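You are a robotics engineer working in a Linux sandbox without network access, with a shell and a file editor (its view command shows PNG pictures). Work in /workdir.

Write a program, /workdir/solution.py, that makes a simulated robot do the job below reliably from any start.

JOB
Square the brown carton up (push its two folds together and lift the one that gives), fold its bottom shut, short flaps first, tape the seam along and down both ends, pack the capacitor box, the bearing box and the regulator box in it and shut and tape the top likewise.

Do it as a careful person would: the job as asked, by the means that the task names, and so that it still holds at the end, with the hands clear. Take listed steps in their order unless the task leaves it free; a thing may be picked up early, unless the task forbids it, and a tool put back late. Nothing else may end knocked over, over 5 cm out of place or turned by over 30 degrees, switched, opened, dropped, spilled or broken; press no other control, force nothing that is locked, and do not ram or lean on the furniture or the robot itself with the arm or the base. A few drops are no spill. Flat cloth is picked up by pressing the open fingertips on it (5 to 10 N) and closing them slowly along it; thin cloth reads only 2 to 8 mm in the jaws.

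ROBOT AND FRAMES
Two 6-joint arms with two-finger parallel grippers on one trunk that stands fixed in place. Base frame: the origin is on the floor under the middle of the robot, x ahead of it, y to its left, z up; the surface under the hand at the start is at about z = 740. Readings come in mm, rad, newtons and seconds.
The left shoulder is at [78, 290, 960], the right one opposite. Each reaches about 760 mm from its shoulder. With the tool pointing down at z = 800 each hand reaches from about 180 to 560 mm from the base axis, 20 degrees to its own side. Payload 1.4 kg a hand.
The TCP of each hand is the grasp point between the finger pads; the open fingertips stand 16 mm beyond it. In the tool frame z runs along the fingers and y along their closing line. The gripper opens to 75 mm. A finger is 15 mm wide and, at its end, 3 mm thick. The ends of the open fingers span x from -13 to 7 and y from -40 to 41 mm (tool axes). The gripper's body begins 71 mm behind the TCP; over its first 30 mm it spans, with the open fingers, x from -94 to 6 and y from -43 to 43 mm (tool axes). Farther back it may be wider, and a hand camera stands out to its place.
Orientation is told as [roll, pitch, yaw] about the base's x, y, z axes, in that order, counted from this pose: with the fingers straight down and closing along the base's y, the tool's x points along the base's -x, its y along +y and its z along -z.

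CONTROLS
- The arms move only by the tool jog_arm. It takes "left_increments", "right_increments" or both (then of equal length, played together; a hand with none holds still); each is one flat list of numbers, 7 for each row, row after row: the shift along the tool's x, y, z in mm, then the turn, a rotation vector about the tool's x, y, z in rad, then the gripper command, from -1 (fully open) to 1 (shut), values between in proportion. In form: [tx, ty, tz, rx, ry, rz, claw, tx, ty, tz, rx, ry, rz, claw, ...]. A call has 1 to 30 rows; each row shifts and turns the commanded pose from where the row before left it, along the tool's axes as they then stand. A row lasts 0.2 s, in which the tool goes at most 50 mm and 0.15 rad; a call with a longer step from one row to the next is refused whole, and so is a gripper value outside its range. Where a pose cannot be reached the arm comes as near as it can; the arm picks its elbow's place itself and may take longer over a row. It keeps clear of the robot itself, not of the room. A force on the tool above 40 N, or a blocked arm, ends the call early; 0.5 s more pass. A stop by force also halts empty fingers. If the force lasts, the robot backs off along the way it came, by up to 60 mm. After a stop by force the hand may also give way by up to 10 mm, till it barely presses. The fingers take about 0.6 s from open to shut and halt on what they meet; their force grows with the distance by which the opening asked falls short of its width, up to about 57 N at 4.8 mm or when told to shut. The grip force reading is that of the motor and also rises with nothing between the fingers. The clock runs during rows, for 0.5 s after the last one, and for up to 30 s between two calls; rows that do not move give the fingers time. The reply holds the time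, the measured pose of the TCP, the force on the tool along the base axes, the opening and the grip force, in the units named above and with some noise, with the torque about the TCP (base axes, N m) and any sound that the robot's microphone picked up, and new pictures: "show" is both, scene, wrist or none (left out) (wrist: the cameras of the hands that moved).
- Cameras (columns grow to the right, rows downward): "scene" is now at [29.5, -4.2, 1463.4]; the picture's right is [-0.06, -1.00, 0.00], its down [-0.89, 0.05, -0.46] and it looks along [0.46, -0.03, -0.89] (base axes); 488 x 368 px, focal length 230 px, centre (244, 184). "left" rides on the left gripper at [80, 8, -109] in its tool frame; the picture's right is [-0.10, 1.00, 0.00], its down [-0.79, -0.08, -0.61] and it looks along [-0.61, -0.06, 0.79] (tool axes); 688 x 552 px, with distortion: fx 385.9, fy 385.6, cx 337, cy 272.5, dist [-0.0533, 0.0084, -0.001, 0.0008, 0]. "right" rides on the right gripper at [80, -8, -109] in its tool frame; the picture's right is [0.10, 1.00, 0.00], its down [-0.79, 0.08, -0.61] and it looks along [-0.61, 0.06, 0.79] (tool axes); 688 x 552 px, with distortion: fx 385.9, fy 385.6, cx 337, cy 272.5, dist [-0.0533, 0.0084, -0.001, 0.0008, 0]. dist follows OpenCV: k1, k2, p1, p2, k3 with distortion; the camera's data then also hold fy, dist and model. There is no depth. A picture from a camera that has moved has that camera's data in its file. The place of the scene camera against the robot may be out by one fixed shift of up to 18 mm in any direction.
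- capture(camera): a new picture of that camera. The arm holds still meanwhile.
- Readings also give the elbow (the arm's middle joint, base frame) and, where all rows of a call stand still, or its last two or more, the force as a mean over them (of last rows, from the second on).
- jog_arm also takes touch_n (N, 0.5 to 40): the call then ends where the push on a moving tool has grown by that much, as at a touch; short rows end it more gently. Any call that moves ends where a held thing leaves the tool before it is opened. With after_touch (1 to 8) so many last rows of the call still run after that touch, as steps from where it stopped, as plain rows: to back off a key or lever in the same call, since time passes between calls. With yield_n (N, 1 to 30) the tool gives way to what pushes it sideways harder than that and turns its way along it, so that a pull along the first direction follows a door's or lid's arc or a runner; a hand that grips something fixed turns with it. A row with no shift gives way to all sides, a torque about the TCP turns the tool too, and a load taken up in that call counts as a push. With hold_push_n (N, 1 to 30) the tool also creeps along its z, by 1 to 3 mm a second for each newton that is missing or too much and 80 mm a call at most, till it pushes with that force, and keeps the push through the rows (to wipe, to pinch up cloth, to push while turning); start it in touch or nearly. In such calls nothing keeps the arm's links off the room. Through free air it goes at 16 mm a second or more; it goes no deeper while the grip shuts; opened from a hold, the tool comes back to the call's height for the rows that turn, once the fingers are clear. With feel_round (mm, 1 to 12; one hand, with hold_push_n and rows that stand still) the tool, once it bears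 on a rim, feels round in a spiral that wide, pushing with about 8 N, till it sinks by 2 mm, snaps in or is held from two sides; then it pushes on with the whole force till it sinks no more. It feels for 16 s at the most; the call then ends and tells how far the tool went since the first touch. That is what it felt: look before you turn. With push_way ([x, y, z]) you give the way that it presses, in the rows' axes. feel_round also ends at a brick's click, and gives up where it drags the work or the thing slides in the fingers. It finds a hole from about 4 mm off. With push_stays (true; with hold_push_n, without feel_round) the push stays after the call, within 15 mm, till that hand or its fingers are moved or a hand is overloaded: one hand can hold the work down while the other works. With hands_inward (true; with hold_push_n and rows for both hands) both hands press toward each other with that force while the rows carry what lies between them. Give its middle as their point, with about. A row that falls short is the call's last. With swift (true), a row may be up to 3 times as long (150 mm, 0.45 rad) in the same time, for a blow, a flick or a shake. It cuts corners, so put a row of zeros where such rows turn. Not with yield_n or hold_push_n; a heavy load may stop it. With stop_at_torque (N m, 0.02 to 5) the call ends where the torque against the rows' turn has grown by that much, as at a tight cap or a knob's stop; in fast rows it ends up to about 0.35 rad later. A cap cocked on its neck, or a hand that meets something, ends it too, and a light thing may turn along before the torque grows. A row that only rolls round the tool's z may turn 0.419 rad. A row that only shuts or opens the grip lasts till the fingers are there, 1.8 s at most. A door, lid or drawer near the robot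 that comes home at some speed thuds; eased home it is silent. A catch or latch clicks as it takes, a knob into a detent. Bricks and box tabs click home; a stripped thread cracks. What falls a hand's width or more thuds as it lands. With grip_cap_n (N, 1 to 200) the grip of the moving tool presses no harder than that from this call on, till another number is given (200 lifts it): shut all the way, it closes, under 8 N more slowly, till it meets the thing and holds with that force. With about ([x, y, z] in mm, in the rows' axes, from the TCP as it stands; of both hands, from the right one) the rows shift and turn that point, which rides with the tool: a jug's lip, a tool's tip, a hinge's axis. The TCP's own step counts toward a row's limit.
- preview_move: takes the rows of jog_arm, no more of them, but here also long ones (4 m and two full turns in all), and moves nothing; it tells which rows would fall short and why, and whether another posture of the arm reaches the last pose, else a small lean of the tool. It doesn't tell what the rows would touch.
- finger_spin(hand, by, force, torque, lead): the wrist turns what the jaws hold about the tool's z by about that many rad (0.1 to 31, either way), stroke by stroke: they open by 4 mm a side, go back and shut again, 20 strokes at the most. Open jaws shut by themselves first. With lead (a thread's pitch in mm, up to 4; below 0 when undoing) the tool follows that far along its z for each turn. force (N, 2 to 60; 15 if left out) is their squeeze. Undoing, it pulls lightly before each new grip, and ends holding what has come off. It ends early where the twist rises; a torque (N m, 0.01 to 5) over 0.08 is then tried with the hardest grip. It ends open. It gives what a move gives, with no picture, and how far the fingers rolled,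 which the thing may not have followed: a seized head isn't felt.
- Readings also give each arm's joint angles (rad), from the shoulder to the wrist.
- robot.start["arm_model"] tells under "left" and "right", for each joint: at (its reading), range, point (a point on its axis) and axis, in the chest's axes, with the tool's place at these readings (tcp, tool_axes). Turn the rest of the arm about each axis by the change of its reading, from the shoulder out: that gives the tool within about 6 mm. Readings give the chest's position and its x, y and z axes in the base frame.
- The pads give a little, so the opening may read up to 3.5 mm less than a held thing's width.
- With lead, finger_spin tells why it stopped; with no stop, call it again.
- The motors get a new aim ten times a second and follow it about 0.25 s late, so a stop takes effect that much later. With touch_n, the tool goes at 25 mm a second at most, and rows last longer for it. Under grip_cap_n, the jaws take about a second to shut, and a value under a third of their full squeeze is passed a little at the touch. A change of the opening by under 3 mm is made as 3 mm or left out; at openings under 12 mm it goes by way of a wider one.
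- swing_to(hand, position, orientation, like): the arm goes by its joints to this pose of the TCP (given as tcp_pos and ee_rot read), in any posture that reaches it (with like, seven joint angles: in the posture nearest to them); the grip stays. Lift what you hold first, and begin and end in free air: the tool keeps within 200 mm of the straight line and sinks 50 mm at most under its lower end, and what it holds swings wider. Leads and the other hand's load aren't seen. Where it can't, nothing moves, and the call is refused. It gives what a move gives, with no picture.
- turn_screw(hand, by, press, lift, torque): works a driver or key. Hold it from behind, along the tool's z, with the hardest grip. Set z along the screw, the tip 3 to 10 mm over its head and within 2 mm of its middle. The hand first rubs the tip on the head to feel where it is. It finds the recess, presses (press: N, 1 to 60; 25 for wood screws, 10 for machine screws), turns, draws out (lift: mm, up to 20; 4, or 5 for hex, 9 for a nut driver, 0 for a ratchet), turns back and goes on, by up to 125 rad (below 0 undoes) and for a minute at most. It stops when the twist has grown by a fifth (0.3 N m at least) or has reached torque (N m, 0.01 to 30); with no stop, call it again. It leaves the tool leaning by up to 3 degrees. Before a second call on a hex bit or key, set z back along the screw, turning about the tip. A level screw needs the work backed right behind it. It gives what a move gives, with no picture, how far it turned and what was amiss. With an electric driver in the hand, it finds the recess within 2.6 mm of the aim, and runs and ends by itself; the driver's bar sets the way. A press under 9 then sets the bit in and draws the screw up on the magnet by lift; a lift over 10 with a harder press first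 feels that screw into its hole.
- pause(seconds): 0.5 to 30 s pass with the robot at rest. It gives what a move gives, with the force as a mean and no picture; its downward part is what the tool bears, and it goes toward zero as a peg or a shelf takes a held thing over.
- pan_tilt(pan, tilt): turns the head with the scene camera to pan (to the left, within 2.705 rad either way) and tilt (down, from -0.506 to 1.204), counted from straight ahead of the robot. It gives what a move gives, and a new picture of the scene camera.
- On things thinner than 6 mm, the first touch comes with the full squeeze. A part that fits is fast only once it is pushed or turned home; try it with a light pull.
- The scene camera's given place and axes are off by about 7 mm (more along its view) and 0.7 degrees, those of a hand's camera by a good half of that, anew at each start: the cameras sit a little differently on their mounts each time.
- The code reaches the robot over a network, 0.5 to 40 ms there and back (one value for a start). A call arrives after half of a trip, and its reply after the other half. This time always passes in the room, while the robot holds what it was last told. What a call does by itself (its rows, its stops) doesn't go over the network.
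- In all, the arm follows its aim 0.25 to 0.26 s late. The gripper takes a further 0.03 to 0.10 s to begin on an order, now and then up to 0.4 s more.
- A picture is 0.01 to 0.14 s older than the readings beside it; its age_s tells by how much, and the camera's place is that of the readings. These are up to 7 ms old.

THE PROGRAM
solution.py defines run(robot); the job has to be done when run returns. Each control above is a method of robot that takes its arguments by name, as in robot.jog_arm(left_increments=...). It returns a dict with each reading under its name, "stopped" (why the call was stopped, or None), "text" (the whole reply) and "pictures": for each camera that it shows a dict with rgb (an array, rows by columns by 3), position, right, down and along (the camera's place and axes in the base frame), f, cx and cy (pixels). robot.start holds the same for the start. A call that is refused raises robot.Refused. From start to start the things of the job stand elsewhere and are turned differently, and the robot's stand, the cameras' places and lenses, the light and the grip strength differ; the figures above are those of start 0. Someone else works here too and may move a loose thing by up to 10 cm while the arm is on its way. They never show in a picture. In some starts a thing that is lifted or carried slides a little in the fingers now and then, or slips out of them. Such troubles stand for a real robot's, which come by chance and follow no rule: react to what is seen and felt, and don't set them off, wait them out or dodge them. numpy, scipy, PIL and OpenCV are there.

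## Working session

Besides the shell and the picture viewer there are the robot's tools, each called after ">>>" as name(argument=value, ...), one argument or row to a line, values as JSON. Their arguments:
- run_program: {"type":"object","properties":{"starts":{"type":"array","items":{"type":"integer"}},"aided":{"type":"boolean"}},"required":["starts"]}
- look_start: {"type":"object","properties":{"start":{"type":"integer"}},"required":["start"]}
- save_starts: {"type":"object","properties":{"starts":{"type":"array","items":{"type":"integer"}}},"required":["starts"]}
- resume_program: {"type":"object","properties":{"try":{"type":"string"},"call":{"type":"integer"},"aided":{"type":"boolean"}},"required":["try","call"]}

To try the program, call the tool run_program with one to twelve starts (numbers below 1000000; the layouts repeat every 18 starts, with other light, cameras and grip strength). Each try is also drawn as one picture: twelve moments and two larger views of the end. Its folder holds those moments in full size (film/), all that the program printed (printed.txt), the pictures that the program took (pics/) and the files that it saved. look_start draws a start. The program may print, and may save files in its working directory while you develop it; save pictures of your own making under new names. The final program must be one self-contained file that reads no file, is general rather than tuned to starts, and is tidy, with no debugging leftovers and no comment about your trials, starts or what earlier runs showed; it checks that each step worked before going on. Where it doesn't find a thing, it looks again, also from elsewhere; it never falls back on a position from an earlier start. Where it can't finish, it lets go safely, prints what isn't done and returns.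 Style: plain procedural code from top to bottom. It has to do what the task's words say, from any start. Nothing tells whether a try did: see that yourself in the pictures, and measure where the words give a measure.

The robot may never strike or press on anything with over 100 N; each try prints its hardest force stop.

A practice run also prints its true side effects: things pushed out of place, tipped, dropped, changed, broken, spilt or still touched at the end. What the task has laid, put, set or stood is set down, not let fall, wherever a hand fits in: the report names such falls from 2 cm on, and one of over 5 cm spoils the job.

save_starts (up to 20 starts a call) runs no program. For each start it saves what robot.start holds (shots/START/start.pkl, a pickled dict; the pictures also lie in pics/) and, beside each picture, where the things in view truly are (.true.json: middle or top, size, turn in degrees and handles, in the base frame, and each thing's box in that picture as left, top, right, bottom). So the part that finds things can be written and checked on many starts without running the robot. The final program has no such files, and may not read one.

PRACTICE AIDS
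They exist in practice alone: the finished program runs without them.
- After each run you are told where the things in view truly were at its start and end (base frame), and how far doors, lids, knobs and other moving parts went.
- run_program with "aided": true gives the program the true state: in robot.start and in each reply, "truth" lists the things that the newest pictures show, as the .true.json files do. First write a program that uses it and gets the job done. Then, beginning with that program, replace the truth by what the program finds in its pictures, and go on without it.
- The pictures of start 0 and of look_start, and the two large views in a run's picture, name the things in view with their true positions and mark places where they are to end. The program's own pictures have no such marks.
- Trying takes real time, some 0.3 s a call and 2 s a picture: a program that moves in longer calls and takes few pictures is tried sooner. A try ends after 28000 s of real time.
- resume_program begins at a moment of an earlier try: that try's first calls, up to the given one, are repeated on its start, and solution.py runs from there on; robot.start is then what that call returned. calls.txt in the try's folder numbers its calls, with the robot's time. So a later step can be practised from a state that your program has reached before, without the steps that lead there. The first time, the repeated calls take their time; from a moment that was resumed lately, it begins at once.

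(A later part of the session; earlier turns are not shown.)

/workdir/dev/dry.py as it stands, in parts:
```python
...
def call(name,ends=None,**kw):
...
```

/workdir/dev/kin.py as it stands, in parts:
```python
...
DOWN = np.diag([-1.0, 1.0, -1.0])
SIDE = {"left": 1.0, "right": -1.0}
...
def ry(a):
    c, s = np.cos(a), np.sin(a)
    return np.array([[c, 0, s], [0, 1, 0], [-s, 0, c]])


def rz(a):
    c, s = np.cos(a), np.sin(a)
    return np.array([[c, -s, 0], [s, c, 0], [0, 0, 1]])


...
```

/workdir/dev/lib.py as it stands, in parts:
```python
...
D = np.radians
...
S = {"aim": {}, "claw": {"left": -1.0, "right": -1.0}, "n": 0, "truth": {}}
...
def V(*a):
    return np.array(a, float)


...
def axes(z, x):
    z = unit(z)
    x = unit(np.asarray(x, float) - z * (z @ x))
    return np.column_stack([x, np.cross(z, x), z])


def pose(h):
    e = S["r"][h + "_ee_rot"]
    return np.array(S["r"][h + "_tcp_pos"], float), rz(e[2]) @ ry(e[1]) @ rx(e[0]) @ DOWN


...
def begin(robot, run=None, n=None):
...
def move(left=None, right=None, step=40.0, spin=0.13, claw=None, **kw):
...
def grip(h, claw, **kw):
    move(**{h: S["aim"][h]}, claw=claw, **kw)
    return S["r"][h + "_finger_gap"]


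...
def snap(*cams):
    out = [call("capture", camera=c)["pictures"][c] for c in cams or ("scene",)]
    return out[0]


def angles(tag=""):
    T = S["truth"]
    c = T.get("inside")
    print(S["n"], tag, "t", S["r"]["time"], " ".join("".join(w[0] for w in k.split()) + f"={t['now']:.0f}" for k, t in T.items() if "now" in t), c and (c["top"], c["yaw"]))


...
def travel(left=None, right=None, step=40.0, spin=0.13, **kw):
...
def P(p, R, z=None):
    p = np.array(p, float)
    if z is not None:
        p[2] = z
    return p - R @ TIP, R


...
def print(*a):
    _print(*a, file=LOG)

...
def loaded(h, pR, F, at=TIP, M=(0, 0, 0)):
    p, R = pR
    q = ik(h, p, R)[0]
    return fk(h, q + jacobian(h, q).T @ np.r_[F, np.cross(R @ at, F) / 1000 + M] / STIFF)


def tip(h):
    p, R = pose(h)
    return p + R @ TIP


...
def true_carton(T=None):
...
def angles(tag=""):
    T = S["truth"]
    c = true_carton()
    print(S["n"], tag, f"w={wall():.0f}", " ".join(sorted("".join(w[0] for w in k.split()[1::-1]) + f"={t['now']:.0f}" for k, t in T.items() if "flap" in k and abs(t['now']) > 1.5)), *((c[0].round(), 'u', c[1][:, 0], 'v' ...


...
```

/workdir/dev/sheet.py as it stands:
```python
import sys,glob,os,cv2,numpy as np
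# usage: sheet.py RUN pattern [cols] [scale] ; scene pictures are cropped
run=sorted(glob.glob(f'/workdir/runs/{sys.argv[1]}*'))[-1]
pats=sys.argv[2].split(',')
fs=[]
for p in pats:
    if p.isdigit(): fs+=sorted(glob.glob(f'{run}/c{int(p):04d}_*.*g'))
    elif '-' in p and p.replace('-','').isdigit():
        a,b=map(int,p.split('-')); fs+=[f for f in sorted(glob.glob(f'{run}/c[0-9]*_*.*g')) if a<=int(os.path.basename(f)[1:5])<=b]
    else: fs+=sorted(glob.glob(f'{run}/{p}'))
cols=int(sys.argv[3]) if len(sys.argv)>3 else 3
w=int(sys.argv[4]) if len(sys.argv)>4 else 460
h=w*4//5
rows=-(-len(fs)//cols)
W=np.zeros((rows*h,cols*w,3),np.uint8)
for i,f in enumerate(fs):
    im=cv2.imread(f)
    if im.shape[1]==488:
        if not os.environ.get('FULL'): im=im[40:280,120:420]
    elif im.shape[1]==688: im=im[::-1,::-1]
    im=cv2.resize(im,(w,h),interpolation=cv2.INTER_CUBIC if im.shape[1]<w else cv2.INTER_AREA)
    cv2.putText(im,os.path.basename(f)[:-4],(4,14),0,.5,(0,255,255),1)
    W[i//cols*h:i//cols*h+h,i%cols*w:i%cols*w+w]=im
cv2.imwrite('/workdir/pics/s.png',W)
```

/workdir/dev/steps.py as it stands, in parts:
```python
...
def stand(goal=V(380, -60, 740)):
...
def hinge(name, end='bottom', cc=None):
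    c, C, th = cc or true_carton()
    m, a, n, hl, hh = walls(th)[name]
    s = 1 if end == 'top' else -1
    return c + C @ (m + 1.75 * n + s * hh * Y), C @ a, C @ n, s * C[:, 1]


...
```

```bash
cd /workdir/dev; cat e11.py; cat ../runs/028*/log.txt | cut -c1-130 | head -40
```

```text
def run(robot):
    begin(robot,'023_start17',39)
    h,a,n,up=hinge('front'); RL=axes(-Z*np.cos(D(45))+a*np.sin(D(45)),-a)
    g=h-30*a+52*Z
    travel((g+60*Z+V(-50,120,0),RL)); move((g+60*Z,RL));grip('right',1)
    move((g,RL)); grip('left',1)
    move((V(300,-10,g[2]-3),rz(D(14))@RL),step=15); see('held')
    c,C,th=true_carton(); c=c+C@(walls(th)['front'][0]+75*Z)
    def pt(th,al,t,s=-25,r=55):
        cc=c+C@(-walls(D(th))['front'][0]-75*Z)
        h,a,n,up=hinge('right',cc=(cc,C,D(th)))
        return P(h+s*a+r*(Z*np.cos(D(al))-n*np.sin(D(al)))+5*(n*np.cos(D(al))+Z*np.sin(D(al))),axes(-Z*np.cos(D(t))+Y*np.sin(D(t))+X*max(0,t-30)/40,-Y))
    p,R=pt(58,-30,45); travel(right=(p+50*Z,R)); move(right=(p,R))
    for w in ((60,0,40),(75,0,40),(90,5,35),(90,25,35),(90,45,35),(90,70,30,-15),(90,90,20,0),(90,70,30,0),(90,45,35,0),(90,10,45,0),(90,70,30,0),(90,100,15,0),(90,120,5,0),(90,135,0,0),(90,150,0,0),(90,165,0,0),(90,90,15,0),(90,30,35,0)):
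        move(right=pt(*w),step=10); angles(w); print('   ',force('left'),force('right'))
        if w[1] in (165,10,30): snap('scene')
46 held w=64 bf=2 [371. -78. 866.] u [-0.02 -1.    0.  ] v [-0. -0. -1.]
49 (60, 0, 40) w=64 bf=2 [371. -78. 866.] u [-0.02 -1.    0.  ] v [-0. -0. -1.]
    [1.5 0.2 3.4] [-0.7 -0.6 -1.1]
50 (75, 0, 40) w=64 bf=2 br=2 [371. -78. 866.] u [-0.02 -1.    0.  ] v [-0. -0. -1.]
    [2.4 0.8 3.4] [-2.7 -1.6 -0.8]
51 (90, 5, 35) w=74 bf=2 br=8 [377. -66. 866.] u [-0.02 -1.    0.  ] v [-0. -0. -1.]
    [2.4 0.  3.1] [-0.2 -0.9  0.3]
52 (90, 25, 35) w=88 bf=2 br=11 [380. -48. 866.] u [-0.01 -1.    0.  ] v [-0. -0. -1.]
    [2.1 1.1 3.1] [-1.8 -4.7  0.1]
53 (90, 45, 35) w=93 bf=2 br=12 [382. -40. 866.] u [-0.01 -1.    0.  ] v [ 0. -0. -1.]
    [1.2 2.1 3.4] [ 0.3 -6.4  3.1]
54 (90, 70, 30, -15) w=96 br=17 tb=2 [387. -30. 866.] u [ 0.01 -1.    0.  ] v [ 0. -0. -1.]
    [0.5 4.9 5.7] [-1.9 -9.7  3. ]
55 (90, 90, 20, 0) w=96 br=27 tb=3 tf=-2 [390. -29. 866.] u [ 0.01 -1.   -0.  ] v [-0.  0. -1.]
    [-0.5  4.3  3.8] [ -4.5 -10.6   7. ]
56 (90, 70, 30, 0) w=96 br=27 tb=4 [390. -28. 866.] u [ 0.01 -1.    0.  ] v [-0. -0. -1.]
    [1.1 4.5 4.9] [ 3.4 -3.9  0.6]
57 (90, 45, 35, 0) w=95 br=23 tb=2 [390. -29. 866.] u [ 0.01 -1.    0.  ] v [-0. -0. -1.]
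    [1.6 2.8 5. ] [ 1.9 -1.   1.5]
58 (90, 10, 45, 0) w=91 br=11 [389. -35. 866.] u [ 0.01 -1.    0.  ] v [-0. -0. -1.]
    [1.4 2.  3.8] [ 2.6  0.2 -0.3]
60 (90, 70, 30, 0) w=95 br=18 [388. -29. 866.] u [ 0.02 -1.   -0.  ] v [-0.  0. -1.]
    [1.1 2.9 3.9] [-1.6 -8.   1.6]
61 (90, 100, 15, 0) w=95 br=31 tb=2 [390. -28. 866.] u [ 0.02 -1.   -0.  ] v [-0.  0. -1.]
    [0.  3.8 3.5] [-1.  -9.   9.9]
62 (90, 120, 5, 0) w=95 br=40 tb=4 tf=-2 [391. -27. 866.] u [ 0.02 -1.   -0.  ] v [-0.  0. -1.]
    [-0.7  5.2  4.8] [-0.8 -7.2 13.3]
63 (90, 135, 0, 0) w=94 br=45 tb=4 tf=-3 [391. -27. 866.] u [ 0.03 -1.   -0.  ] v [-0.  0. -1.]
    [-0.7  5.4  4.2] [-0.5 -6.7 16.8]
64 (90, 150, 0, 0) w=94 br=49 tb=4 tf=-3 [391. -27. 866.] u [ 0.04 -1.   -0.  ] v [-0.  0. -1.]
    [1.2 3.2 4.5] [ 0.7 -4.1 17.4]
65 (90, 165, 0, 0) w=93 br=49 tb=5 tf=-3 [391. -27. 866.] u [ 0.05 -1.   -0.  ] v [-0.  0. -1.]
    [1.4 1.4 3. ] [-1.3 -0.7 21.2]
67 (90, 90, 15, 0) w=93 br=49 tb=2 [387. -26. 867.] u [ 0.04 -1.   -0.  ] v [-0.  0. -1.]
    [0.3 5.8 5.1] [ 2.  -6.9 -0.8]
68 (90, 30, 35, 0) w=89 br=25 [386. -34. 866.] u [ 0.02 -1.    0.  ] v [-0. -0. -1.]
    [0.5 2.  4.3] [-0.1  1.  -0.3]
```

```bash
cd /workdir/dev; cat >> steps.py <<'E'


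def short_flap(holder, pusher, g0, a, home, deepest):
    """g0: middle of the near long flap's hinge, a: along it toward the pusher"""
    RL = axes(-Z + a, -a)
    g = g0 - 20 * a + 42 * Z
    travel(**{holder: P(g + 70 * Z - 40 * a, RL)}, claw=-1); move(**{holder: [P(g + 65 * Z, RL), P(g, RL)]}, step=20); print('gap', grip(holder, 1))
    a = -SIDE[holder] * Y; G = P(home - 20 * a + 42 * Z, axes(-Z + a, -a))
    move(**{holder: G}, step=15); move(**{holder: loaded(holder, G, -4 * Z)}); angles('held')
    def pt(al, r=60):
        h = tip(holder) + 132 * a + 76 * X; h[2] = g0[2] - 3.5
        nn = -a * np.cos(D(max(al, 0))) + Z * np.sin(D(max(al, 0))); t = D(np.interp(al, [10, 110], [45, 0]))
        p = h + r * (Z * np.cos(D(max(al, 0))) + a * np.sin(D(al))) + 7 * nn
        d = tip(pusher) - 7 * nn - h
        return P(p, axes(-Z * np.cos(t) - a * np.sin(t), a)) if 0 else P(h + r * (Z * np.cos(D(max(al, 0))) - a * np.sin(D(al))) + 7 * nn * V(1, -1, 1), axes(-Z * np.cos(t) - a * np.sin(t), a)), nn * V(1, -1, 1), h
    p, R = pt(-60)[0]; travel(**{pusher: (p + 30 * a + 10 * Z, R)}, claw=-.6)
    al, F = -50, 1.0
    for i in range(24):
        to = min(al + 15, deepest + 3); p, nn, h = pt(to)
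        S['claw'][pusher] = float(np.interp(to, [50, 90], [-.6, .6]))
        move(**{pusher: loaded(pusher, p, -F * nn), holder: loaded(holder, G, .8 * F * nn * V(1, 1, 0) - 4 * Z)}, step=10)
        d = tip(pusher) - 7 * nn - pt(to)[2]; now = np.degrees(np.arctan2(-d @ a, d[2]))
        angles('F %.1f al %.0f r %.0f s %.0f' % (F, now, np.hypot(d @ a, d[2]), d[0]))
        F = np.clip(F + (to - now) * .1, 0, 9); al = now
        if al > deepest - 3: break
    move(**{pusher: [pt(x)[0] for x in np.linspace(al, 60, 4)] + [(pt(60)[0][0] + 40 * Z + 60 * a, pt(60)[0][1])], holder: loaded(holder, G, -2 * Z)}, step=15); angles('out')
    grip(holder, -1); move(**{holder: [(G[0] + 65 * Z, G[1]), (G[0] + 65 * Z - 120 * a, G[1])]}); angles('free')


def long_flap(name, goal=None, tag=False):
    cc = true_carton(); h, a, n, up = hinge(name, cc=cc)
    def pt(al, depth=24, r=55):
        d = Z * np.cos(D(al)) - n * np.sin(D(al))
        return P(h + (depth - 110) * a + r * d, axes(a - .35 * d, -d))
    travel(pt(0, -30, 100), claw=-.2); move([pt(0, -30, 60), pt(0)], step=15); angles('at'); print(grip('left', 1))
    if goal is not None:
        Q = rz(D(goal[2]) - np.arctan2(a[1], a[0])); h = V(*goal[:2], cc[0][2]) + Q @ (h - cc[0]); a = Q @ a; n = Q @ n
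        move(loaded('left', pt(0), -Z), step=15, spin=.08); angles('moved')
    for al in (0, 10, 20, 35, 50, 65, 78):
        p, R = pt(al); move(loaded('left', (p, R), -7 * Z, R.T @ (h - 30 * a - p), min(al / 40, .35) * np.cross(n, Z)), step=10); angles(al)
    move([pt(65), pt(43)], step=10); grip('left', .2); move(pt(43, -30)); angles('out')
E
cat > e24.py <<'E'
def run(robot):
    begin(robot,'023_start17',39)
    h,a,n,up=hinge('front'); home=V(300,-20,h[2])
    short_flap('left','right',h,a,home,110); snap()
    h,a,n,up=hinge('front')
    short_flap('right','left',h,-a,home,110); snap()
    travel(right=(V(300,-400,1000),ry(-.5)@DOWN))
    long_flap('back',(425,-130,-40)); snap()
E
./mk steps.py e24.py 2>&1 | tail -12
```

```text
dry end 95
```

>>> resume_program(
  try="023_start17",
  call=39,
  aided=true,
)

```text
start 17: the program ran to its end; ended at 155 s after 75 calls; force stops 0; side effects: none; picture: runs/045_start17/film.png
truly, at the start (base frame, mm): brown carton middle [290.0, -25.0, 742.0], turned -90.0 degrees; capacitor box middle [392.0, 158.0, 758.0], turned -68.0 degrees; brown carton inside top [245.0, -25.0, 818.0], turned -90.0 degrees; bearing box middle [414.0, 297.0, 754.0], turned 44.0 degrees; regulator box middle [501.0, 176.0, 762.0], turned 169.0 degrees; brown carton left wall middle [290.0, 10.0, 748.0], turned to 2.0 degrees (shut 90.0, open 0.0); brown carton front bottom flap middle [201.0, -25.0, 742.0], turned to 0.0 degrees (shut 90.0, open 0.0); brown carton left bottom flap middle [205.0, 10.0, 748.0], turned to 0.0 degrees (shut 90.0, open 0.0); brown carton back wall middle [290.0, -175.0, 751.0], turned to 178.0 degrees (shut 90.0, open 0.0); brown carton back bottom flap middle [201.0,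 -175.0, 751.0], turned to 0.0 degrees (shut 90.0, open 0.0); brown carton left top flap middle [375.0, 10.0, 748.0], turned to 0.0 degrees (shut 90.0, open 0.0); brown carton front top flap middle [379.0, -25.0, 742.0], turned to 0.0 degrees (shut 90.0, open 0.0); brown carton back top flap middle [379.0, -175.0, 751.0], turned to 0.0 degrees (shut 90.0, open 0.0); carton leaflet middle [669.0, -100.0, 873.0], turned -90.0 degrees; red tape gun middle [304.0, -466.0, 769.0], turned 10.0 degrees
truly, at the end (base frame, mm): brown carton middle [364.0, -279.0, 866.0], turned -54.0 degrees; capacitor box middle [390.0, 161.0, 758.0], turned -72.0 degrees; brown carton inside top [426.0, -233.0, 911.0], turned -54.0 degrees; bearing box middle [414.0, 297.0, 754.0], turned 44.0 degrees; regulator box middle [501.0, 176.0, 762.0], turned 169.0 degrees; brown carton front bottom flap middle [364.0, -279.0, 955.0], turned to 0.1 degrees (shut 90.0, open 0.0); brown carton left bottom flap middle [368.0, -154.0, 950.0], turned to 15.6 degrees (shut 90.0, open 0.0); brown carton left wall middle [362.0, -146.0, 866.0], turned to 87.2 degrees (shut 90.0, open 0.0); brown carton right bottom flap middle [477.0, -300.0, 935.0], turned to 55.0 degrees (shut 90.0, open 0.0); brown carton left top flap middle [362.0, -145.0, 782.0], turned to -1.3 degrees (shut 90.0, open 0.0); brown carton back bottom flap middle [492.0, -194.0, 955.0], turned to 0.5 degrees (shut 90.0, open 0.0); red tape gun middle [304.0, -466.0, 769.0], turned 10.0 degrees; brown carton right wall middle [494.0, -326.0, 866.0], turned to 87.2 degrees (shut 90.0, open 0.0); brown carton back wall middle [492.0, -194.0, 866.0], turned to 92.8 degrees (shut 90.0, open 0.0); brown carton front top flap middle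 [365.0, -278.0, 778.0], turned to 1.3 degrees (shut 90.0, open 0.0); brown carton back top flap middle [491.0, -194.0, 778.0], turned to 1.2 degrees (shut 90.0, open 0.0)
truly, parts that move: brown carton left wall turns from 90 (shut) to 0 (open) degrees: 2 at the start, 2 to 135 on the way, 87.2 at the end; brown carton front bottom flap turns from 90 (shut) to 0 (open) degrees: 0 at the start, -0.5 to 3.3 on the way, 0.1 at the end; brown carton left bottom flap turns from 90 (shut) to 0 (open) degrees: 0 at the start, 0 to 31.5 on the way, 15.6 at the end; brown carton back wall turns from 90 (shut) to 0 (open) degrees: 178 at the start, 45 to 178 on the way, 92.8 at the end; brown carton back bottom flap turns from 90 (shut) to 0 (open) degrees: 0 at the start, -9.2 to 3 on the way, 0.5 at the end; brown carton left top flap turns from 90 (shut) to 0 (open) degrees: 0 at the start, -1.5 to 0 on the way, -1.3 at the end; brown carton front top flap turns from 90 (shut) to 0 (open) degrees: 0 at the start, -0.8 to 5 on the way, 1.3 at the end; brown carton back top flap turns from 90 (shut) to 0 (open) degrees: 0 at the start, 0 to 5 on the way, 1.2 at the end
```

```bash
cd /workdir; ./l | sed 's/ v \[.*//'; python3 dev/sheet.py 045 40-290 3 400
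```

```text
/workdir/runs/045_start17
gap 2.4
44 held w=59 bf=3 [363. -65. 867.] u [-0.03 -1.    0.  ]
46 F 1.0 al -30 r 68 s 0 w=72 bf=3 [371. -50. 866.] u [-0.03 -1.   -0.  ]
47 F 0.5 al -16 r 61 s -0 w=79 bf=3 br=2 [374. -41. 866.] u [-0.03 -1.   -0.  ]
48 F 0.6 al -4 r 59 s -0 w=85 bf=3 br=3 [375. -34. 866.] u [-0.03 -1.   -0.  ]
49 F 0.9 al 5 r 56 s -0 w=90 bf=2 br=4 [376. -27. 866.] u [-0.03 -1.   -0.  ]
50 F 1.5 al 13 r 54 s -3 w=90 bf=2 br=10 [376. -26. 866.] u [-0.03 -1.    0.  ]
51 F 2.2 al 19 r 53 s -2 w=90 bf=2 br=15 [376. -25. 866.] u [-0.03 -1.    0.  ]
52 F 3.1 al 22 r 48 s -3 w=90 bf=2 br=17 [377. -25. 866.] u [-0.03 -1.    0.  ]
53 F 4.3 al 24 r 46 s -5 w=91 bf=2 br=18 [378. -23. 866.] u [-0.02 -1.    0.  ]
54 F 5.6 al 26 r 44 s -5 w=91 bf=2 br=20 [378. -23. 866.] u [-0.02 -1.    0.  ]
55 F 6.9 al 32 r 44 s -7 w=91 bf=2 br=24 [378. -23. 866.] u [-0.02 -1.    0.  ]
56 F 7.8 al 37 r 44 s -7 w=92 bf=2 br=29 [378. -22. 866.] u [-0.02 -1.    0.  ]
57 F 8.8 al 46 r 45 s -8 w=92 bf=2 br=37 [379. -22. 866.] u [-0.02 -1.    0.  ]
58 F 9.0 al 60 r 46 s -11 w=92 bf=2 br=51 tb=2 [379. -21. 866.] u [-0.01 -1.    0.  ]
59 F 9.0 al 85 r 49 s -10 w=92 bf=2 br=78 tb=2 [379. -21. 866.] u [-0.01 -1.    0.  ]
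60 F 8.1 al 110 r 47 s -4 w=92 bf=3 br=110 [377. -20. 866.] u [-0.01 -1.    0.  ]
61 out w=88 bf=3 br=56 [377. -25. 866.] u [-0.01 -1.    0.  ]
63 free w=88 br=56 [377. -25. 866.] u [-0.01 -1.    0.  ]
gap 2.4
69 held w=87 br=55 [374. -27. 866.] u [-0.03 -1.   -0.  ]
71 F 1.0 al -28 r 71 s 2 w=87 br=55 [374. -27. 866.] u [-0.03 -1.   -0.  ]
72 F 0.3 al -11 r 64 s 2 w=87 br=55 [374. -27. 866.] u [-0.03 -1.   -0.  ]
73 F 0.1 al 4 r 62 s 1 w=87 br=55 [374. -27. 866.] u [-0.03 -1.   -0.  ]
74 F 0.1 al 14 r 56 s 2 w=87 bl=5 br=55 [374. -27. 866.] u [-0.03 -1.   -0.  ]
75 F 0.6 al 21 r 53 s 3 w=86 bl=10 br=55 [373. -28. 866.] u [-0.03 -1.   -0.  ]
76 F 1.4 al 27 r 51 s 3 w=85 bb=-3 bl=14 br=55 [373. -29. 866.] u [-0.03 -1.    0.  ]
77 F 2.3 al 31 r 47 s 4 w=85 bb=-4 bl=16 br=55 [373. -30. 866.] u [-0.03 -1.   -0.  ]
78 F 3.4 al 36 r 44 s 3 w=84 bb=-5 bl=19 br=55 [373. -31. 866.] u [-0.03 -1.   -0.  ]
79 F 4.4 al 39 r 38 s 3 w=84 bb=-5 bl=19 br=55 [373. -31. 866.] u [-0.03 -1.    0.  ]
80 F 5.6 al 41 r 38 s 3 w=84 bb=-5 bl=20 br=55 [373. -31. 866.] u [-0.03 -1.   -0.  ]
81 F 6.9 al 44 r 37 s 2 w=84 bb=-5 bl=21 br=55 [373. -31. 866.] u [-0.03 -1.   -0.  ]
82 F 8.1 al 46 r 35 s 1 w=84 bb=-5 bl=23 br=55 [373. -31. 866.] u [-0.03 -1.   -0.  ]
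83 F 9.0 al 51 r 33 s 0 w=84 bb=-5 bl=24 br=55 [374. -31. 866.] u [-0.03 -1.   -0.  ]
84 F 9.0 al 53 r 32 s -1 w=84 bb=-4 bl=26 br=55 [374. -31. 866.] u [-0.03 -1.   -0.  ]
85 F 9.0 al 55 r 31 s -2 w=84 bb=-4 bl=28 br=55 [374. -31. 866.] u [-0.03 -1.   -0.  ]
86 F 9.0 al 55 r 31 s -2 w=84 bb=-4 bl=28 br=55 [374. -31. 866.] u [-0.03 -1.   -0.  ]
87 F 9.0 al 57 r 29 s -3 w=84 bb=-4 bl=29 br=55 [374. -31. 866.] u [-0.03 -1.   -0.  ]
88 F 9.0 al 58 r 29 s -3 w=84 bb=-4 bl=30 br=55 [374. -31. 866.] u [-0.03 -1.   -0.  ]
89 F 9.0 al 58 r 29 s -3 w=84 bb=-4 bl=30 br=55 [374. -31. 866.] u [-0.03 -1.   -0.  ]
90 F 9.0 al 58 r 29 s -3 w=84 bb=-4 bl=30 br=55 [374. -31. 866.] u [-0.03 -1.   -0.  ]
91 F 9.0 al 59 r 29 s -3 w=84 bb=-4 bl=31 br=55 tb=2 [375. -31. 866.] u [-0.03 -1.   -0.  ]
92 F 9.0 al 59 r 28 s -4 w=84 bb=-4 bl=31 br=55 tb=2 [375. -31. 866.] u [-0.03 -1.   -0.  ]
93 F 9.0 al 60 r 28 s -4 w=84 bb=-4 bl=31 br=55 tb=2 [375. -31. 866.] u [-0.03 -1.   -0.  ]
94 F 9.0 al 60 r 28 s -4 w=84 bb=-4 bl=32 br=55 tb=2 [375. -31. 866.] u [-0.03 -1.   -0.  ]
95 out w=85 bb=-4 bl=16 br=55 tb=2 [375. -32. 866.] u [-0.03 -1.   -0.  ]
97 free w=85 bb=-4 bl=16 br=55 tb=2 [375. -32. 866.] u [-0.03 -1.   -0.  ]
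101 at w=85 bb=-3 bl=16 br=55 [376. -35. 866.] u [-0.05 -1.   -0.  ]
2.4
103 moved w=88 bb=2 bl=16 br=55 tb=2 [ 424. -154.  874.] u [ 0.7  -0.72 -0.02]
104 0 w=88 bb=2 bl=16 br=55 tb=2 [ 425. -152.  871.] u [ 0.7  -0.71  0.  ]
105 10 w=89 bb=3 bl=16 br=55 tb=5 tf=3 [ 423. -156.  866.] u [ 0.7  -0.72  0.  ]
106 20 w=89 bb=3 bl=16 br=55 tf=5 [ 421. -160.  866.] u [ 0.69 -0.72  0.  ]
107 35 w=89 bb=3 bl=16 br=55 tf=5 [ 414. -175.  871.] u [ 0.65 -0.76  0.  ]
  ## 108 ['stopped in row 3 (left hand): the held thing left the tool; the commanded pose is now the measured one']
108 50 w=87 bl=16 br=55 [ 428. -236.  866.] u [ 0.59 -0.81 -0.  ]
109 65 w=87 bl=16 br=55 [ 428. -236.  866.] u [ 0.59 -0.81 -0.  ]
110 78 w=87 bl=16 br=55 [ 428. -236.  866.] u [ 0.59 -0.81 -0.  ]
113 out w=87 bl=16 br=55 [ 428. -236.  866.] u [ 0.59 -0.81 -0.  ]
```

View /workdir/pics/s.png

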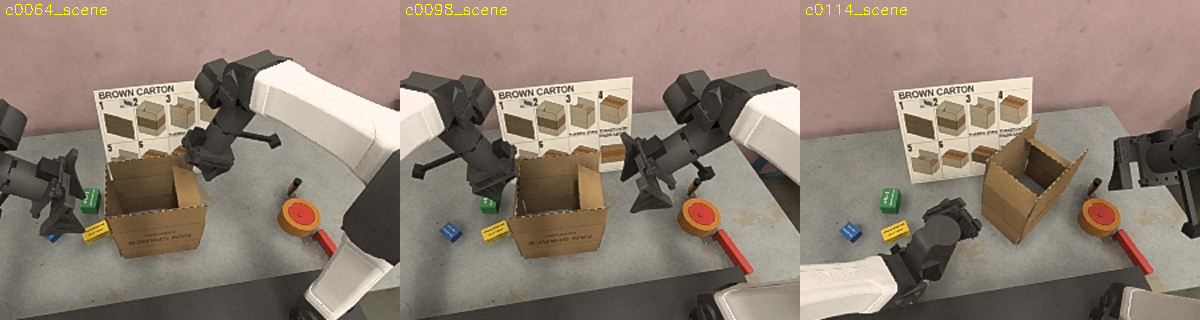

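```bash
cd /workdir/dev; python3 - <<'E'
s=open('steps.py').read()
a=s.index("    def pt(al, r=60):"); b=s.index("    move(**{pusher: [pt(x)[0] for x")
s=s[:a]+'''    def pt(al, r=62):
        h = tip(holder) + 132 * a + 72 * X; h[2] = g0[2] - 3.5
        b = D(max(al, 0)); t = D(np.interp(al, [10, 110], [45, 0]))
        nn, rr = a * np.cos(b) + Z * np.sin(b), Z * np.cos(b) - a * np.sin(b)
        return P(h + r * (Z * np.cos(b) - a * np.sin(D(al))) + 4 * nn, axes(-Z * np.cos(t) - a * np.sin(t), a)), nn, rr, h
    p, R = pt(-60)[0]; travel(**{pusher: (p + 30 * a + 10 * Z, R)}, claw=-.6)
    move(**{pusher: pt(-10)[0]}, step=10)
    al, F, Fr = -5, 1.5, 0
    for i in range(20):
        to = min(al + 10, deepest + 3); p = pt(to)[0]; _, nn, rr, h = pt(al)
        S['claw'][pusher] = float(np.interp(to, [50, 90], [-.6, .6]))
        move(**{pusher: loaded(pusher, p, -F * nn + Fr * rr), holder: loaded(holder, G, .8 * F * nn * V(1, 1, 0) - 4 * Z)}, step=10)
        d = tip(pusher) - 4 * nn - pt(to)[3]; now = np.degrees(np.arctan2(-d @ a, d[2])); r = np.hypot(d @ a, d[2])
        angles('F %.1f %.1f al %.0f r %.0f s %.0f' % (F, Fr, now, r, d[0]))
        F = np.clip(F + (al + 15 - now) * .1, 0, 10); al = now; Fr = np.clip(.7 * Fr + .15 * (62 - r), -3, 3)
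        if al > deepest - 3: break
'''+s[b:]
open('steps.py','w').write(s)
E
./mk steps.py e24.py 2>&1 | tail -12
```

```text
dry end 93
```

>>> resume_program(
  try="023_start17",
  call=39,
  aided=true,
)

```text
start 17: the program ran to its end; ended at 148 s after 63 calls; force stops 0; side effects: none; picture: runs/046_start17/film.png
truly, at the start (base frame, mm): brown carton middle [290.0, -25.0, 742.0], turned -90.0 degrees; capacitor box middle [392.0, 158.0, 758.0], turned -68.0 degrees; brown carton inside top [245.0, -25.0, 818.0], turned -90.0 degrees; bearing box middle [414.0, 297.0, 754.0], turned 44.0 degrees; regulator box middle [501.0, 176.0, 762.0], turned 169.0 degrees; brown carton left wall middle [290.0, 10.0, 748.0], turned to 2.0 degrees (shut 90.0, open 0.0); brown carton front bottom flap middle [201.0, -25.0, 742.0], turned to 0.0 degrees (shut 90.0, open 0.0); brown carton left bottom flap middle [205.0, 10.0, 748.0], turned to 0.0 degrees (shut 90.0, open 0.0); brown carton back wall middle [290.0, -175.0, 751.0], turned to 178.0 degrees (shut 90.0, open 0.0); brown carton back bottom flap middle [201.0, -175.0, 751.0], turned to 0.0 degrees (shut 90.0, open 0.0); brown carton left top flap middle [375.0, 10.0, 748.0], turned to 0.0 degrees (shut 90.0, open 0.0); brown carton front top flap middle [379.0, -25.0, 742.0], turned to 0.0 degrees (shut 90.0, open 0.0); brown carton back top flap middle [379.0, -175.0, 751.0], turned to 0.0 degrees (shut 90.0, open 0.0); carton leaflet middle [669.0, -100.0, 873.0], turned -90.0 degrees; red tape gun middle [304.0, -466.0, 769.0], turned 10.0 degrees
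truly, at the end (base frame, mm): brown carton middle [424.0, -166.0, 742.0], turned -46.0 degrees; capacitor box middle [390.0, 161.0, 758.0], turned -72.0 degrees; brown carton inside top [392.0, -197.0, 818.0], turned -46.0 degrees; bearing box middle [414.0, 297.0, 754.0], turned 44.0 degrees; regulator box middle [501.0, 176.0, 762.0], turned 169.0 degrees; brown carton left top flap middle [406.0, -24.0, 819.0], turned to -10.5 degrees (shut 90.0, open 0.0); brown carton left wall middle [349.0, -88.0, 819.0], turned to 87.5 degrees (shut 90.0, open 0.0); brown carton back top flap middle [493.0, -110.0, 895.0], turned to 0.8 degrees (shut 90.0, open 0.0); brown carton back wall middle [429.0, -171.0, 895.0], turned to 92.5 degrees (shut 90.0, open 0.0); brown carton left bottom flap middle [332.0, -154.0, 817.0], turned to 71.5 degrees (shut 90.0, open 0.0); brown carton back bottom flap middle [364.0, -232.0, 895.0], turned to -0.2 degrees (shut 90.0, open 0.0); red tape gun middle [304.0, -466.0, 769.0], turned 10.0 degrees; brown carton right bottom flap middle [433.0, -271.0, 820.0], turned to 59.6 degrees (shut 90.0, open 0.0); brown carton front top flap middle [489.0, -105.0, 742.0], turned to 1.1 degrees (shut 90.0, open 0.0); brown carton front bottom flap middle [360.0, -228.0, 742.0], turned to 0.9 degrees (shut 90.0, open 0.0); brown carton right wall middle [504.0, -250.0, 819.0], turned to 87.5 degrees (shut 90.0, open 0.0)
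truly, parts that move: brown carton left wall turns from 90 (shut) to 0 (open) degrees: 2 at the start, 2 to 91.9 on the way, 87.5 at the end; brown carton front bottom flap turns from 90 (shut) to 0 (open) degrees: 0 at the start, -2.8 to 3.5 on the way, 0.9 at the end; brown carton left bottom flap turns from 90 (shut) to 0 (open) degrees: 0 at the start, 0 to 139.4 on the way, 71.5 at the end; brown carton back wall turns from 90 (shut) to 0 (open) degrees: 178 at the start, 85.9 to 178 on the way, 92.5 at the end; brown carton back bottom flap turns from 90 (shut) to 0 (open) degrees: 0 at the start, -6.4 to 7.1 on the way, -0.2 at the end; brown carton left top flap turns from 90 (shut) to 0 (open) degrees: 0 at the start, -10.5 to 0 on the way, -10.5 at the end; brown carton front top flap turns from 90 (shut) to 0 (open) degrees: 0 at the start, -1.1 to 14.5 on the way, 1.1 at the end; brown carton back top flap turns from 90 (shut) to 0 (open) degrees: 0 at the start, 0 to 7.1 on the way, 0.8 at the end
```

```bash
cd /workdir; ./l | sed 's/ u \[.*//'
```

```text
/workdir/runs/046_start17
gap 2.4
44 held w=59 bf=3 [364. -65. 866.]
47 F 1.5 0.0 al 3 r 62 s 1 w=90 bf=2 br=3 [376. -27. 866.]
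48 F 2.2 0.0 al 11 r 61 s -1 w=90 bf=2 br=9 [377. -26. 866.]
49 F 2.9 0.2 al 17 r 61 s -3 w=90 bf=2 br=15 [377. -26. 866.]
50 F 3.8 0.3 al 25 r 64 s -2 w=91 bf=2 br=22 [378. -24. 866.]
51 F 4.5 -0.1 al 36 r 64 s -4 w=91 bf=2 br=31 [378. -23. 866.]
52 F 4.9 -0.3 al 47 r 64 s -3 w=91 bf=2 br=43 [378. -24. 866.]
53 F 5.3 -0.6 al 60 r 65 s -6 w=91 bf=2 br=56 [379. -23. 866.]
54 F 5.5 -0.9 al 73 r 65 s -4 w=91 bf=2 br=70 [378. -23. 866.]
55 F 5.7 -1.1 al 85 r 64 s -3 w=92 bf=2 br=84 [378. -23. 866.]
56 F 6.0 -1.1 al 99 r 62 s -1 w=92 bf=2 br=100 [378. -23. 866.]
57 F 6.1 -0.7 al 116 r 60 s -1 w=91 bf=2 br=119 [378. -23. 866.]
58 out w=91 bf=2 br=61 [378. -23. 866.]
60 free w=91 br=61 [378. -23. 866.]
gap 2.4
66 held w=88 br=61 [376. -27. 866.]
69 F 1.5 0.0 al 8 r 66 s 1 w=87 bl=2 br=61 [376. -27. 866.]
70 F 1.7 -0.6 al 16 r 59 s 1 w=87 bl=9 br=61 [376. -27. 866.]
71 F 2.4 0.1 al 22 r 61 s 4 w=86 bb=-2 bl=14 br=61 [376. -29. 866.]
72 F 3.3 0.2 al 31 r 63 s 4 w=86 bb=-2 bl=22 br=61 [375. -29. 866.]
73 F 3.9 0.0 al 41 r 64 s 3 w=86 bb=-2 bl=33 br=61 [375. -29. 866.]
74 F 4.4 -0.3 al 46 r 65 s 2 w=86 bb=-2 bl=38 br=61 [375. -29. 866.]
75 F 5.4 -0.6 al 50 r 65 s -0 w=86 bb=-2 bl=42 br=61 [376. -29. 866.]
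76 F 6.5 -1.0 al 53 r 65 s -2 w=86 bb=-2 bl=45 br=61 [376. -29. 866.]
77 F 7.7 -1.2 al 56 r 66 s -3 w=86 bb=-2 bl=48 br=61 [377. -29. 866.]
78 F 8.9 -1.3 al 60 r 66 s -4 w=86 bl=52 br=61 tb=2 [377. -29. 866.]
79 F 10.0 -1.5 al 66 r 66 s -4 w=87 bl=60 br=61 tb=2 [377. -28. 866.]
80 F 10.0 -1.7 al 78 r 67 s -1 w=87 bl=76 br=61 tb=2 [377. -28. 866.]
81 F 10.0 -2.0 al 100 r 65 s 4 w=87 bl=111 br=61 [375. -28. 866.]
82 F 9.3 -1.8 al 129 r 62 s -3 w=92 bl=139 br=61 [375. -22. 866.]
83 out w=88 bl=72 br=61 [375. -27. 866.]
85 free w=88 bl=72 br=61 [375. -27. 866.]
89 at w=88 bl=72 br=61 [375. -26. 866.]
2.8
91 moved w=88 bb=2 bl=72 br=61 tb=2 [ 418. -147.  874.]
92 0 w=88 bb=2 bl=72 br=61 tb=2 [ 418. -145.  871.]
93 10 w=91 bb=7 bl=72 br=61 tb=7 [ 419. -149.  866.]
94 20 w=91 bb=7 bl=72 br=61 tf=7 [ 413. -158.  867.]
95 35 w=91 bb=7 bl=72 br=61 tf=11 [ 399. -178.  871.]
96 50 w=91 bb=7 bl=72 br=61 tf=14 [ 408. -190.  873.]
97 65 w=91 bb=7 bl=73 br=61 tf=14 [ 433. -189.  881.]
98 78 w=91 bb=7 bl=73 br=62 tf=14 [ 457. -188.  898.]
101 out w=88 bl=72 br=60 [ 427. -169.  818.]
```

```bash
cd /workdir/dev
cat > e25.py <<'E'
def run(robot):
    begin(robot,'046_start17',82)
    A=S['aim']['left']; p,R=pose('left')
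    for T in (0,10,30,60,120):
        t=time.time()
        for i in range(T//10): call('pause',seconds=10)
        angles('held %d %.1f'%(T,time.time()-t))
        move([(p+20*Z-15*Y,R),(p+75*Z-10*Y,R)],step=15); angles('out'); call('pause',seconds=10); angles('10 s')
        move([(p+20*Z-15*Y,R),A],step=15); angles('in')
E
./mk steps.py e25.py
```

```text
Traceback (most recent call last):
  File "/workdir/solution.py", line 279, in run
    f(robot)
    ~^^^^^^^
  File "/workdir/solution.py", line 514, in run
    move([(p+20*Z-15*Y,R),(p+75*Z-10*Y,R)],step=15); angles('out'); call('pause',seconds=10); angles('10 s')
    ~~~~^^^^^^^^^^^^^^^^^^^^^^^^^^^^^^^^^^^^^^^^^^^
  File "/workdir/solution.py", line 182, in move
    raise RuntimeError(f"reach {h} {m[0]} {ik(h, *m)}")
RuntimeError: reach left [371.3  28.9 969.3] (array([ 0.79,  0.82,  0.72,  1.66,  1.57, -0.78]), np.float64(-0.12188846012999743))

dry end 82
```

>>> resume_program(
  try="046_start17",
  call=82,
  aided=true,
)

```text
start 17: the program ran to its end; ended at 117 s after 0 calls; force stops 0; side effects: spares left bottom is still touched; spares front bottom is still touched; picture: runs/047_start17/film.png
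truly, at the start (base frame, mm): brown carton middle [290.0, -25.0, 742.0], turned -90.0 degrees; capacitor box middle [392.0, 158.0, 758.0], turned -68.0 degrees; brown carton inside top [245.0, -25.0, 818.0], turned -90.0 degrees; bearing box middle [414.0, 297.0, 754.0], turned 44.0 degrees; regulator box middle [501.0, 176.0, 762.0], turned 169.0 degrees; brown carton left wall middle [290.0, 10.0, 748.0], turned to 2.0 degrees (shut 90.0, open 0.0); brown carton front bottom flap middle [201.0, -25.0, 742.0], turned to 0.0 degrees (shut 90.0, open 0.0); brown carton left bottom flap middle [205.0, 10.0, 748.0], turned to 0.0 degrees (shut 90.0, open 0.0); brown carton back wall middle [290.0, -175.0, 751.0], turned to 178.0 degrees (shut 90.0, open 0.0); brown carton back bottom flap middle [201.0, -175.0, 751.0], turned to 0.0 degrees (shut 90.0, open 0.0); brown carton left top flap middle [375.0, 10.0, 748.0], turned to 0.0 degrees (shut 90.0, open 0.0); brown carton front top flap middle [379.0, -25.0, 742.0], turned to 0.0 degrees (shut 90.0, open 0.0); brown carton back top flap middle [379.0, -175.0, 751.0], turned to 0.0 degrees (shut 90.0, open 0.0); carton leaflet middle [669.0, -100.0, 873.0], turned -90.0 degrees; red tape gun middle [304.0, -466.0, 769.0], turned 10.0 degrees
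truly, at the end (base frame, mm): brown carton middle [298.0, -21.0, 866.0], turned -92.0 degrees; capacitor box middle [390.0, 161.0, 758.0], turned -72.0 degrees; bearing box middle [414.0, 297.0, 754.0], turned 44.0 degrees; regulator box middle [501.0, 176.0, 762.0], turned 169.0 degrees; brown carton left bottom flap middle [379.0, 65.0, 884.0], turned to 139.4 degrees (shut 90.0, open 0.0); brown carton front bottom flap middle [299.0, -21.0, 955.0], turned to 0.5 degrees (shut 90.0, open 0.0); brown carton left wall middle [379.0, 90.0, 866.0], turned to 91.9 degrees (shut 90.0, open 0.0); brown carton right bottom flap middle [371.0, -100.0, 932.0], turned to 60.6 degrees (shut 90.0, open 0.0); brown carton back wall middle [452.0, -22.0, 866.0], turned to 88.1 degrees (shut 90.0, open 0.0); brown carton back bottom flap middle [453.0, -22.0, 955.0], turned to -1.5 degrees (shut 90.0, open 0.0); brown carton front top flap middle [299.0, -21.0, 778.0], turned to 0.6 degrees (shut 90.0, open 0.0); brown carton back top flap middle [452.0, -22.0, 778.0], turned to 0.3 degrees (shut 90.0, open 0.0); carton leaflet middle [669.0, -100.0, 873.0], turned -90.0 degrees
truly, parts that move: brown carton left wall turns from 90 (shut) to 0 (open) degrees: 2 at the start, 2 to 91.9 on the way, 91.9 at the end; brown carton front bottom flap turns from 90 (shut) to 0 (open) degrees: 0 at the start, -0.6 to 3.5 on the way, 0.5 at the end; brown carton left bottom flap turns from 90 (shut) to 0 (open) degrees: 0 at the start, 0 to 139.4 on the way, 139.4 at the end; brown carton back wall turns from 90 (shut) to 0 (open) degrees: 178 at the start, 88.1 to 178 on the way, 88.1 at the end; brown carton back bottom flap turns from 90 (shut) to 0 (open) degrees: 0 at the start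, -2 to 1.4 on the way, -1.5 at the end; brown carton left top flap turns from 90 (shut) to 0 (open) degrees: 0 at the start, 0 to 0 on the way, 0 at the end; brown carton front top flap turns from 90 (shut) to 0 (open) degrees: 0 at the start, -1.1 to 1.5 on the way, 0.6 at the end; brown carton back top flap turns from 90 (shut) to 0 (open) degrees: 0 at the start, 0 to 2.1 on the way, 0.3 at the end
```

```bash
cd /workdir; ./l | sed 's/ u \[.*//'
```

```text
/workdir/runs/047_start17
82 held 0 0.0 w=92 bl=139 br=61 [375. -22. 866.]
Traceback (most recent call last):
  File "solution.py", line 279, in run
    f(robot)
    ~^^^^^^^
  File "solution.py", line 514, in run
    move([(p+20*Z-15*Y,R),(p+75*Z-10*Y,R)],step=15); angles('out'); call('pause',seconds=10); angles('10 s')
    ~~~~^^^^^^^^^^^^^^^^^^^^^^^^^^^^^^^^^^^^^^^^^^^
  File "solution.py", line 182, in move
    raise RuntimeError(f"reach {h} {m[0]} {ik(h, *m)}")
RuntimeError: reach left [371.3  28.9 969.3] (array([ 0.79,  0.82,  0.72,  1.66,  1.57, -0.78]), np.float64(-0.12188846012999743))
```

```bash
cd /workdir/dev; sed -i 's/(p+75\*Z-10\*Y,R)/(p+75*Z-10*Y,rx(-.35)@R)/' e25.py; ./mk steps.py e25.py
```

```text
dry end 119
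```

>>> resume_program(
  try="046_start17",
  call=82,
  aided=true,
)

```text
start 17: the program ran to its end; ended at 416 s after 37 calls; force stops 0; side effects: spares left bottom is still touched; spares front bottom is still touched; picture: runs/048_start17/film.png
truly, at the start (base frame, mm): brown carton middle [290.0, -25.0, 742.0], turned -90.0 degrees; capacitor box middle [392.0, 158.0, 758.0], turned -68.0 degrees; brown carton inside top [245.0, -25.0, 818.0], turned -90.0 degrees; bearing box middle [414.0, 297.0, 754.0], turned 44.0 degrees; regulator box middle [501.0, 176.0, 762.0], turned 169.0 degrees; brown carton left wall middle [290.0, 10.0, 748.0], turned to 2.0 degrees (shut 90.0, open 0.0); brown carton front bottom flap middle [201.0, -25.0, 742.0], turned to 0.0 degrees (shut 90.0, open 0.0); brown carton left bottom flap middle [205.0, 10.0, 748.0], turned to 0.0 degrees (shut 90.0, open 0.0); brown carton back wall middle [290.0, -175.0, 751.0], turned to 178.0 degrees (shut 90.0, open 0.0); brown carton back bottom flap middle [201.0, -175.0, 751.0], turned to 0.0 degrees (shut 90.0, open 0.0); brown carton left top flap middle [375.0, 10.0, 748.0], turned to 0.0 degrees (shut 90.0, open 0.0); brown carton front top flap middle [379.0, -25.0, 742.0], turned to 0.0 degrees (shut 90.0, open 0.0); brown carton back top flap middle [379.0, -175.0, 751.0], turned to 0.0 degrees (shut 90.0, open 0.0); carton leaflet middle [669.0, -100.0, 873.0], turned -90.0 degrees; red tape gun middle [304.0, -466.0, 769.0], turned 10.0 degrees
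truly, at the end (base frame, mm): brown carton middle [298.0, -21.0, 866.0], turned -92.0 degrees; capacitor box middle [390.0, 161.0, 758.0], turned -72.0 degrees; brown carton inside top [375.0, -23.0, 911.0], turned -92.0 degrees; regulator box middle [501.0, 176.0, 762.0], turned 169.0 degrees; brown carton left bottom flap middle [379.0, 73.0, 880.0], turned to 150.4 degrees (shut 90.0, open 0.0); brown carton front bottom flap middle [299.0, -21.0, 955.0], turned to 0.6 degrees (shut 90.0, open 0.0); brown carton left wall middle [379.0, 92.0, 866.0], turned to 92.4 degrees (shut 90.0, open 0.0); brown carton right bottom flap middle [371.0, -99.0, 932.0], turned to 60.5 degrees (shut 90.0, open 0.0); brown carton left top flap middle [379.0, 92.0, 782.0], turned to -1.3 degrees (shut 90.0, open 0.0); brown carton back wall middle [452.0, -19.0, 866.0], turned to 87.6 degrees (shut 90.0, open 0.0); brown carton back bottom flap middle [453.0, -19.0, 955.0], turned to -1.4 degrees (shut 90.0, open 0.0); brown carton front top flap middle [298.0, -21.0, 778.0], turned to 0.5 degrees (shut 90.0, open 0.0); brown carton right wall middle [372.0, -132.0, 866.0], turned to 92.4 degrees (shut 90.0, open 0.0); brown carton back top flap middle [452.0, -19.0, 778.0], turned to 0.3 degrees (shut 90.0, open 0.0); brown carton right top flap middle [371.0, -132.0, 782.0], turned to -0.0 degrees (shut 90.0, open 0.0); carton leaflet middle [669.0, -100.0, 873.0], turned -90.0 degrees
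truly, parts that move: brown carton left wall turns from 90 (shut) to 0 (open) degrees: 2 at the start, 2 to 92.5 on the way, 92.4 at the end; brown carton front bottom flap turns from 90 (shut) to 0 (open) degrees: 0 at the start, 0 to 0.6 on the way, 0.6 at the end; brown carton left bottom flap turns from 90 (shut) to 0 (open) degrees: 0 at the start, 0 to 153.2 on the way, 150.4 at the end; brown carton back wall turns from 90 (shut) to 0 (open) degrees: 178 at the start, 87.5 to 178 on the way, 87.6 at the end; brown carton back bottom flap turns from 90 (shut) to 0 (open) degrees: 0 at the start, -1.5 to 0 on the way, -1.4 at the end; brown carton left top flap turns from 90 (shut) to 0 (open) degrees: 0 at the start, -1.4 to 0 on the way, -1.3 at the end; brown carton front top flap turns from 90 (shut) to 0 (open) degrees: 0 at the start, 0 to 0.6 on the way, 0.5 at the end; brown carton back top flap turns from 90 (shut) to 0 (open) degrees: 0 at the start, 0 to 0.3 on the way, 0.3 at the end
```

```bash
cd /workdir; ./l | sed 's/ u \[.*//'
```

```text
/workdir/runs/048_start17
82 held 0 0.0 w=92 bl=139 br=61 [375. -22. 866.]
  ## 83 ['left hand out of reach, approached as far as the arm can: row 3 (row 3: the arm would meet the other arm; short by 9.0 mm and 0.017 rad)']
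83 out w=92 bl=116 br=61 [375. -20. 866.]
84 10 s w=92 bl=116 br=61 [375. -20. 866.]
  ## 85 ['left hand out of reach, approached as far as the arm can: row 1 (row 1: the arm would meet the other arm; short by 3.0 mm and 0.017 rad)']
85 in w=92 bl=116 br=61 [375. -20. 866.]
86 held 10 12.2 w=92 bl=116 br=61 [375. -20. 866.]
  ## 87 ['left hand out of reach, approached as far as the arm can: row 1 (row 1: the arm would meet the other arm; short by 3.0 mm and 0.017 rad)']
87 out w=92 bl=116 br=61 [375. -20. 866.]
88 10 s w=92 bl=116 br=61 [375. -20. 866.]
  ## 89 ['left hand out of reach, approached as far as the arm can: row 1 (row 1: the arm would meet the other arm; short by 3.0 mm and 0.017 rad)']
89 in w=92 bl=116 br=61 [375. -20. 866.]
92 held 30 37.2 w=92 bl=116 br=61 [375. -20. 866.]
93 out w=89 bl=71 br=61 [375. -25. 866.]
94 10 s w=89 bl=71 br=61 [375. -25. 866.]
95 in w=92 bl=152 br=61 [375. -21. 866.]
101 held 60 75.0 w=92 bl=152 br=61 [375. -20. 866.]
102 out w=89 bl=92 br=61 [375. -24. 866.]
103 10 s w=89 bl=92 br=61 [375. -24. 866.]
104 in w=92 bl=153 br=61 [375. -20. 866.]
116 held 120 144.9 w=92 bl=153 br=60 [375. -20. 866.]
117 out w=87 bl=93 br=60 [375. -27. 866.]
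118 10 s w=87 bl=93 br=60 [375. -27. 866.]
119 in w=92 bl=150 br=60 [375. -20. 866.]
```

```bash
cd /workdir
ls shots; python3 - <<'E'
import cv2,numpy as np,glob,os
ks=sorted(int(k) for k in os.listdir('shots'))
ims=[cv2.resize(cv2.imread(f'shots/{k}/pics/000_scene.png')[20:300,70:460],(273,196),interpolation=cv2.INTER_AREA) for k in ks[:20]]
for k,i in zip(ks,ims): cv2.putText(i,str(k),(3,14),0,.5,(0,255,255),1)
while len(ims)%5: ims.append(ims[0]*0)
cv2.imwrite('pics/s.png',np.vstack([np.hstack(ims[i:i+5]) for i in range(0,len(ims),5)]))
E
```

```text
0
1
10
11
12
13
14
15
16
17
2
3
4
5
6
7
8
9
```

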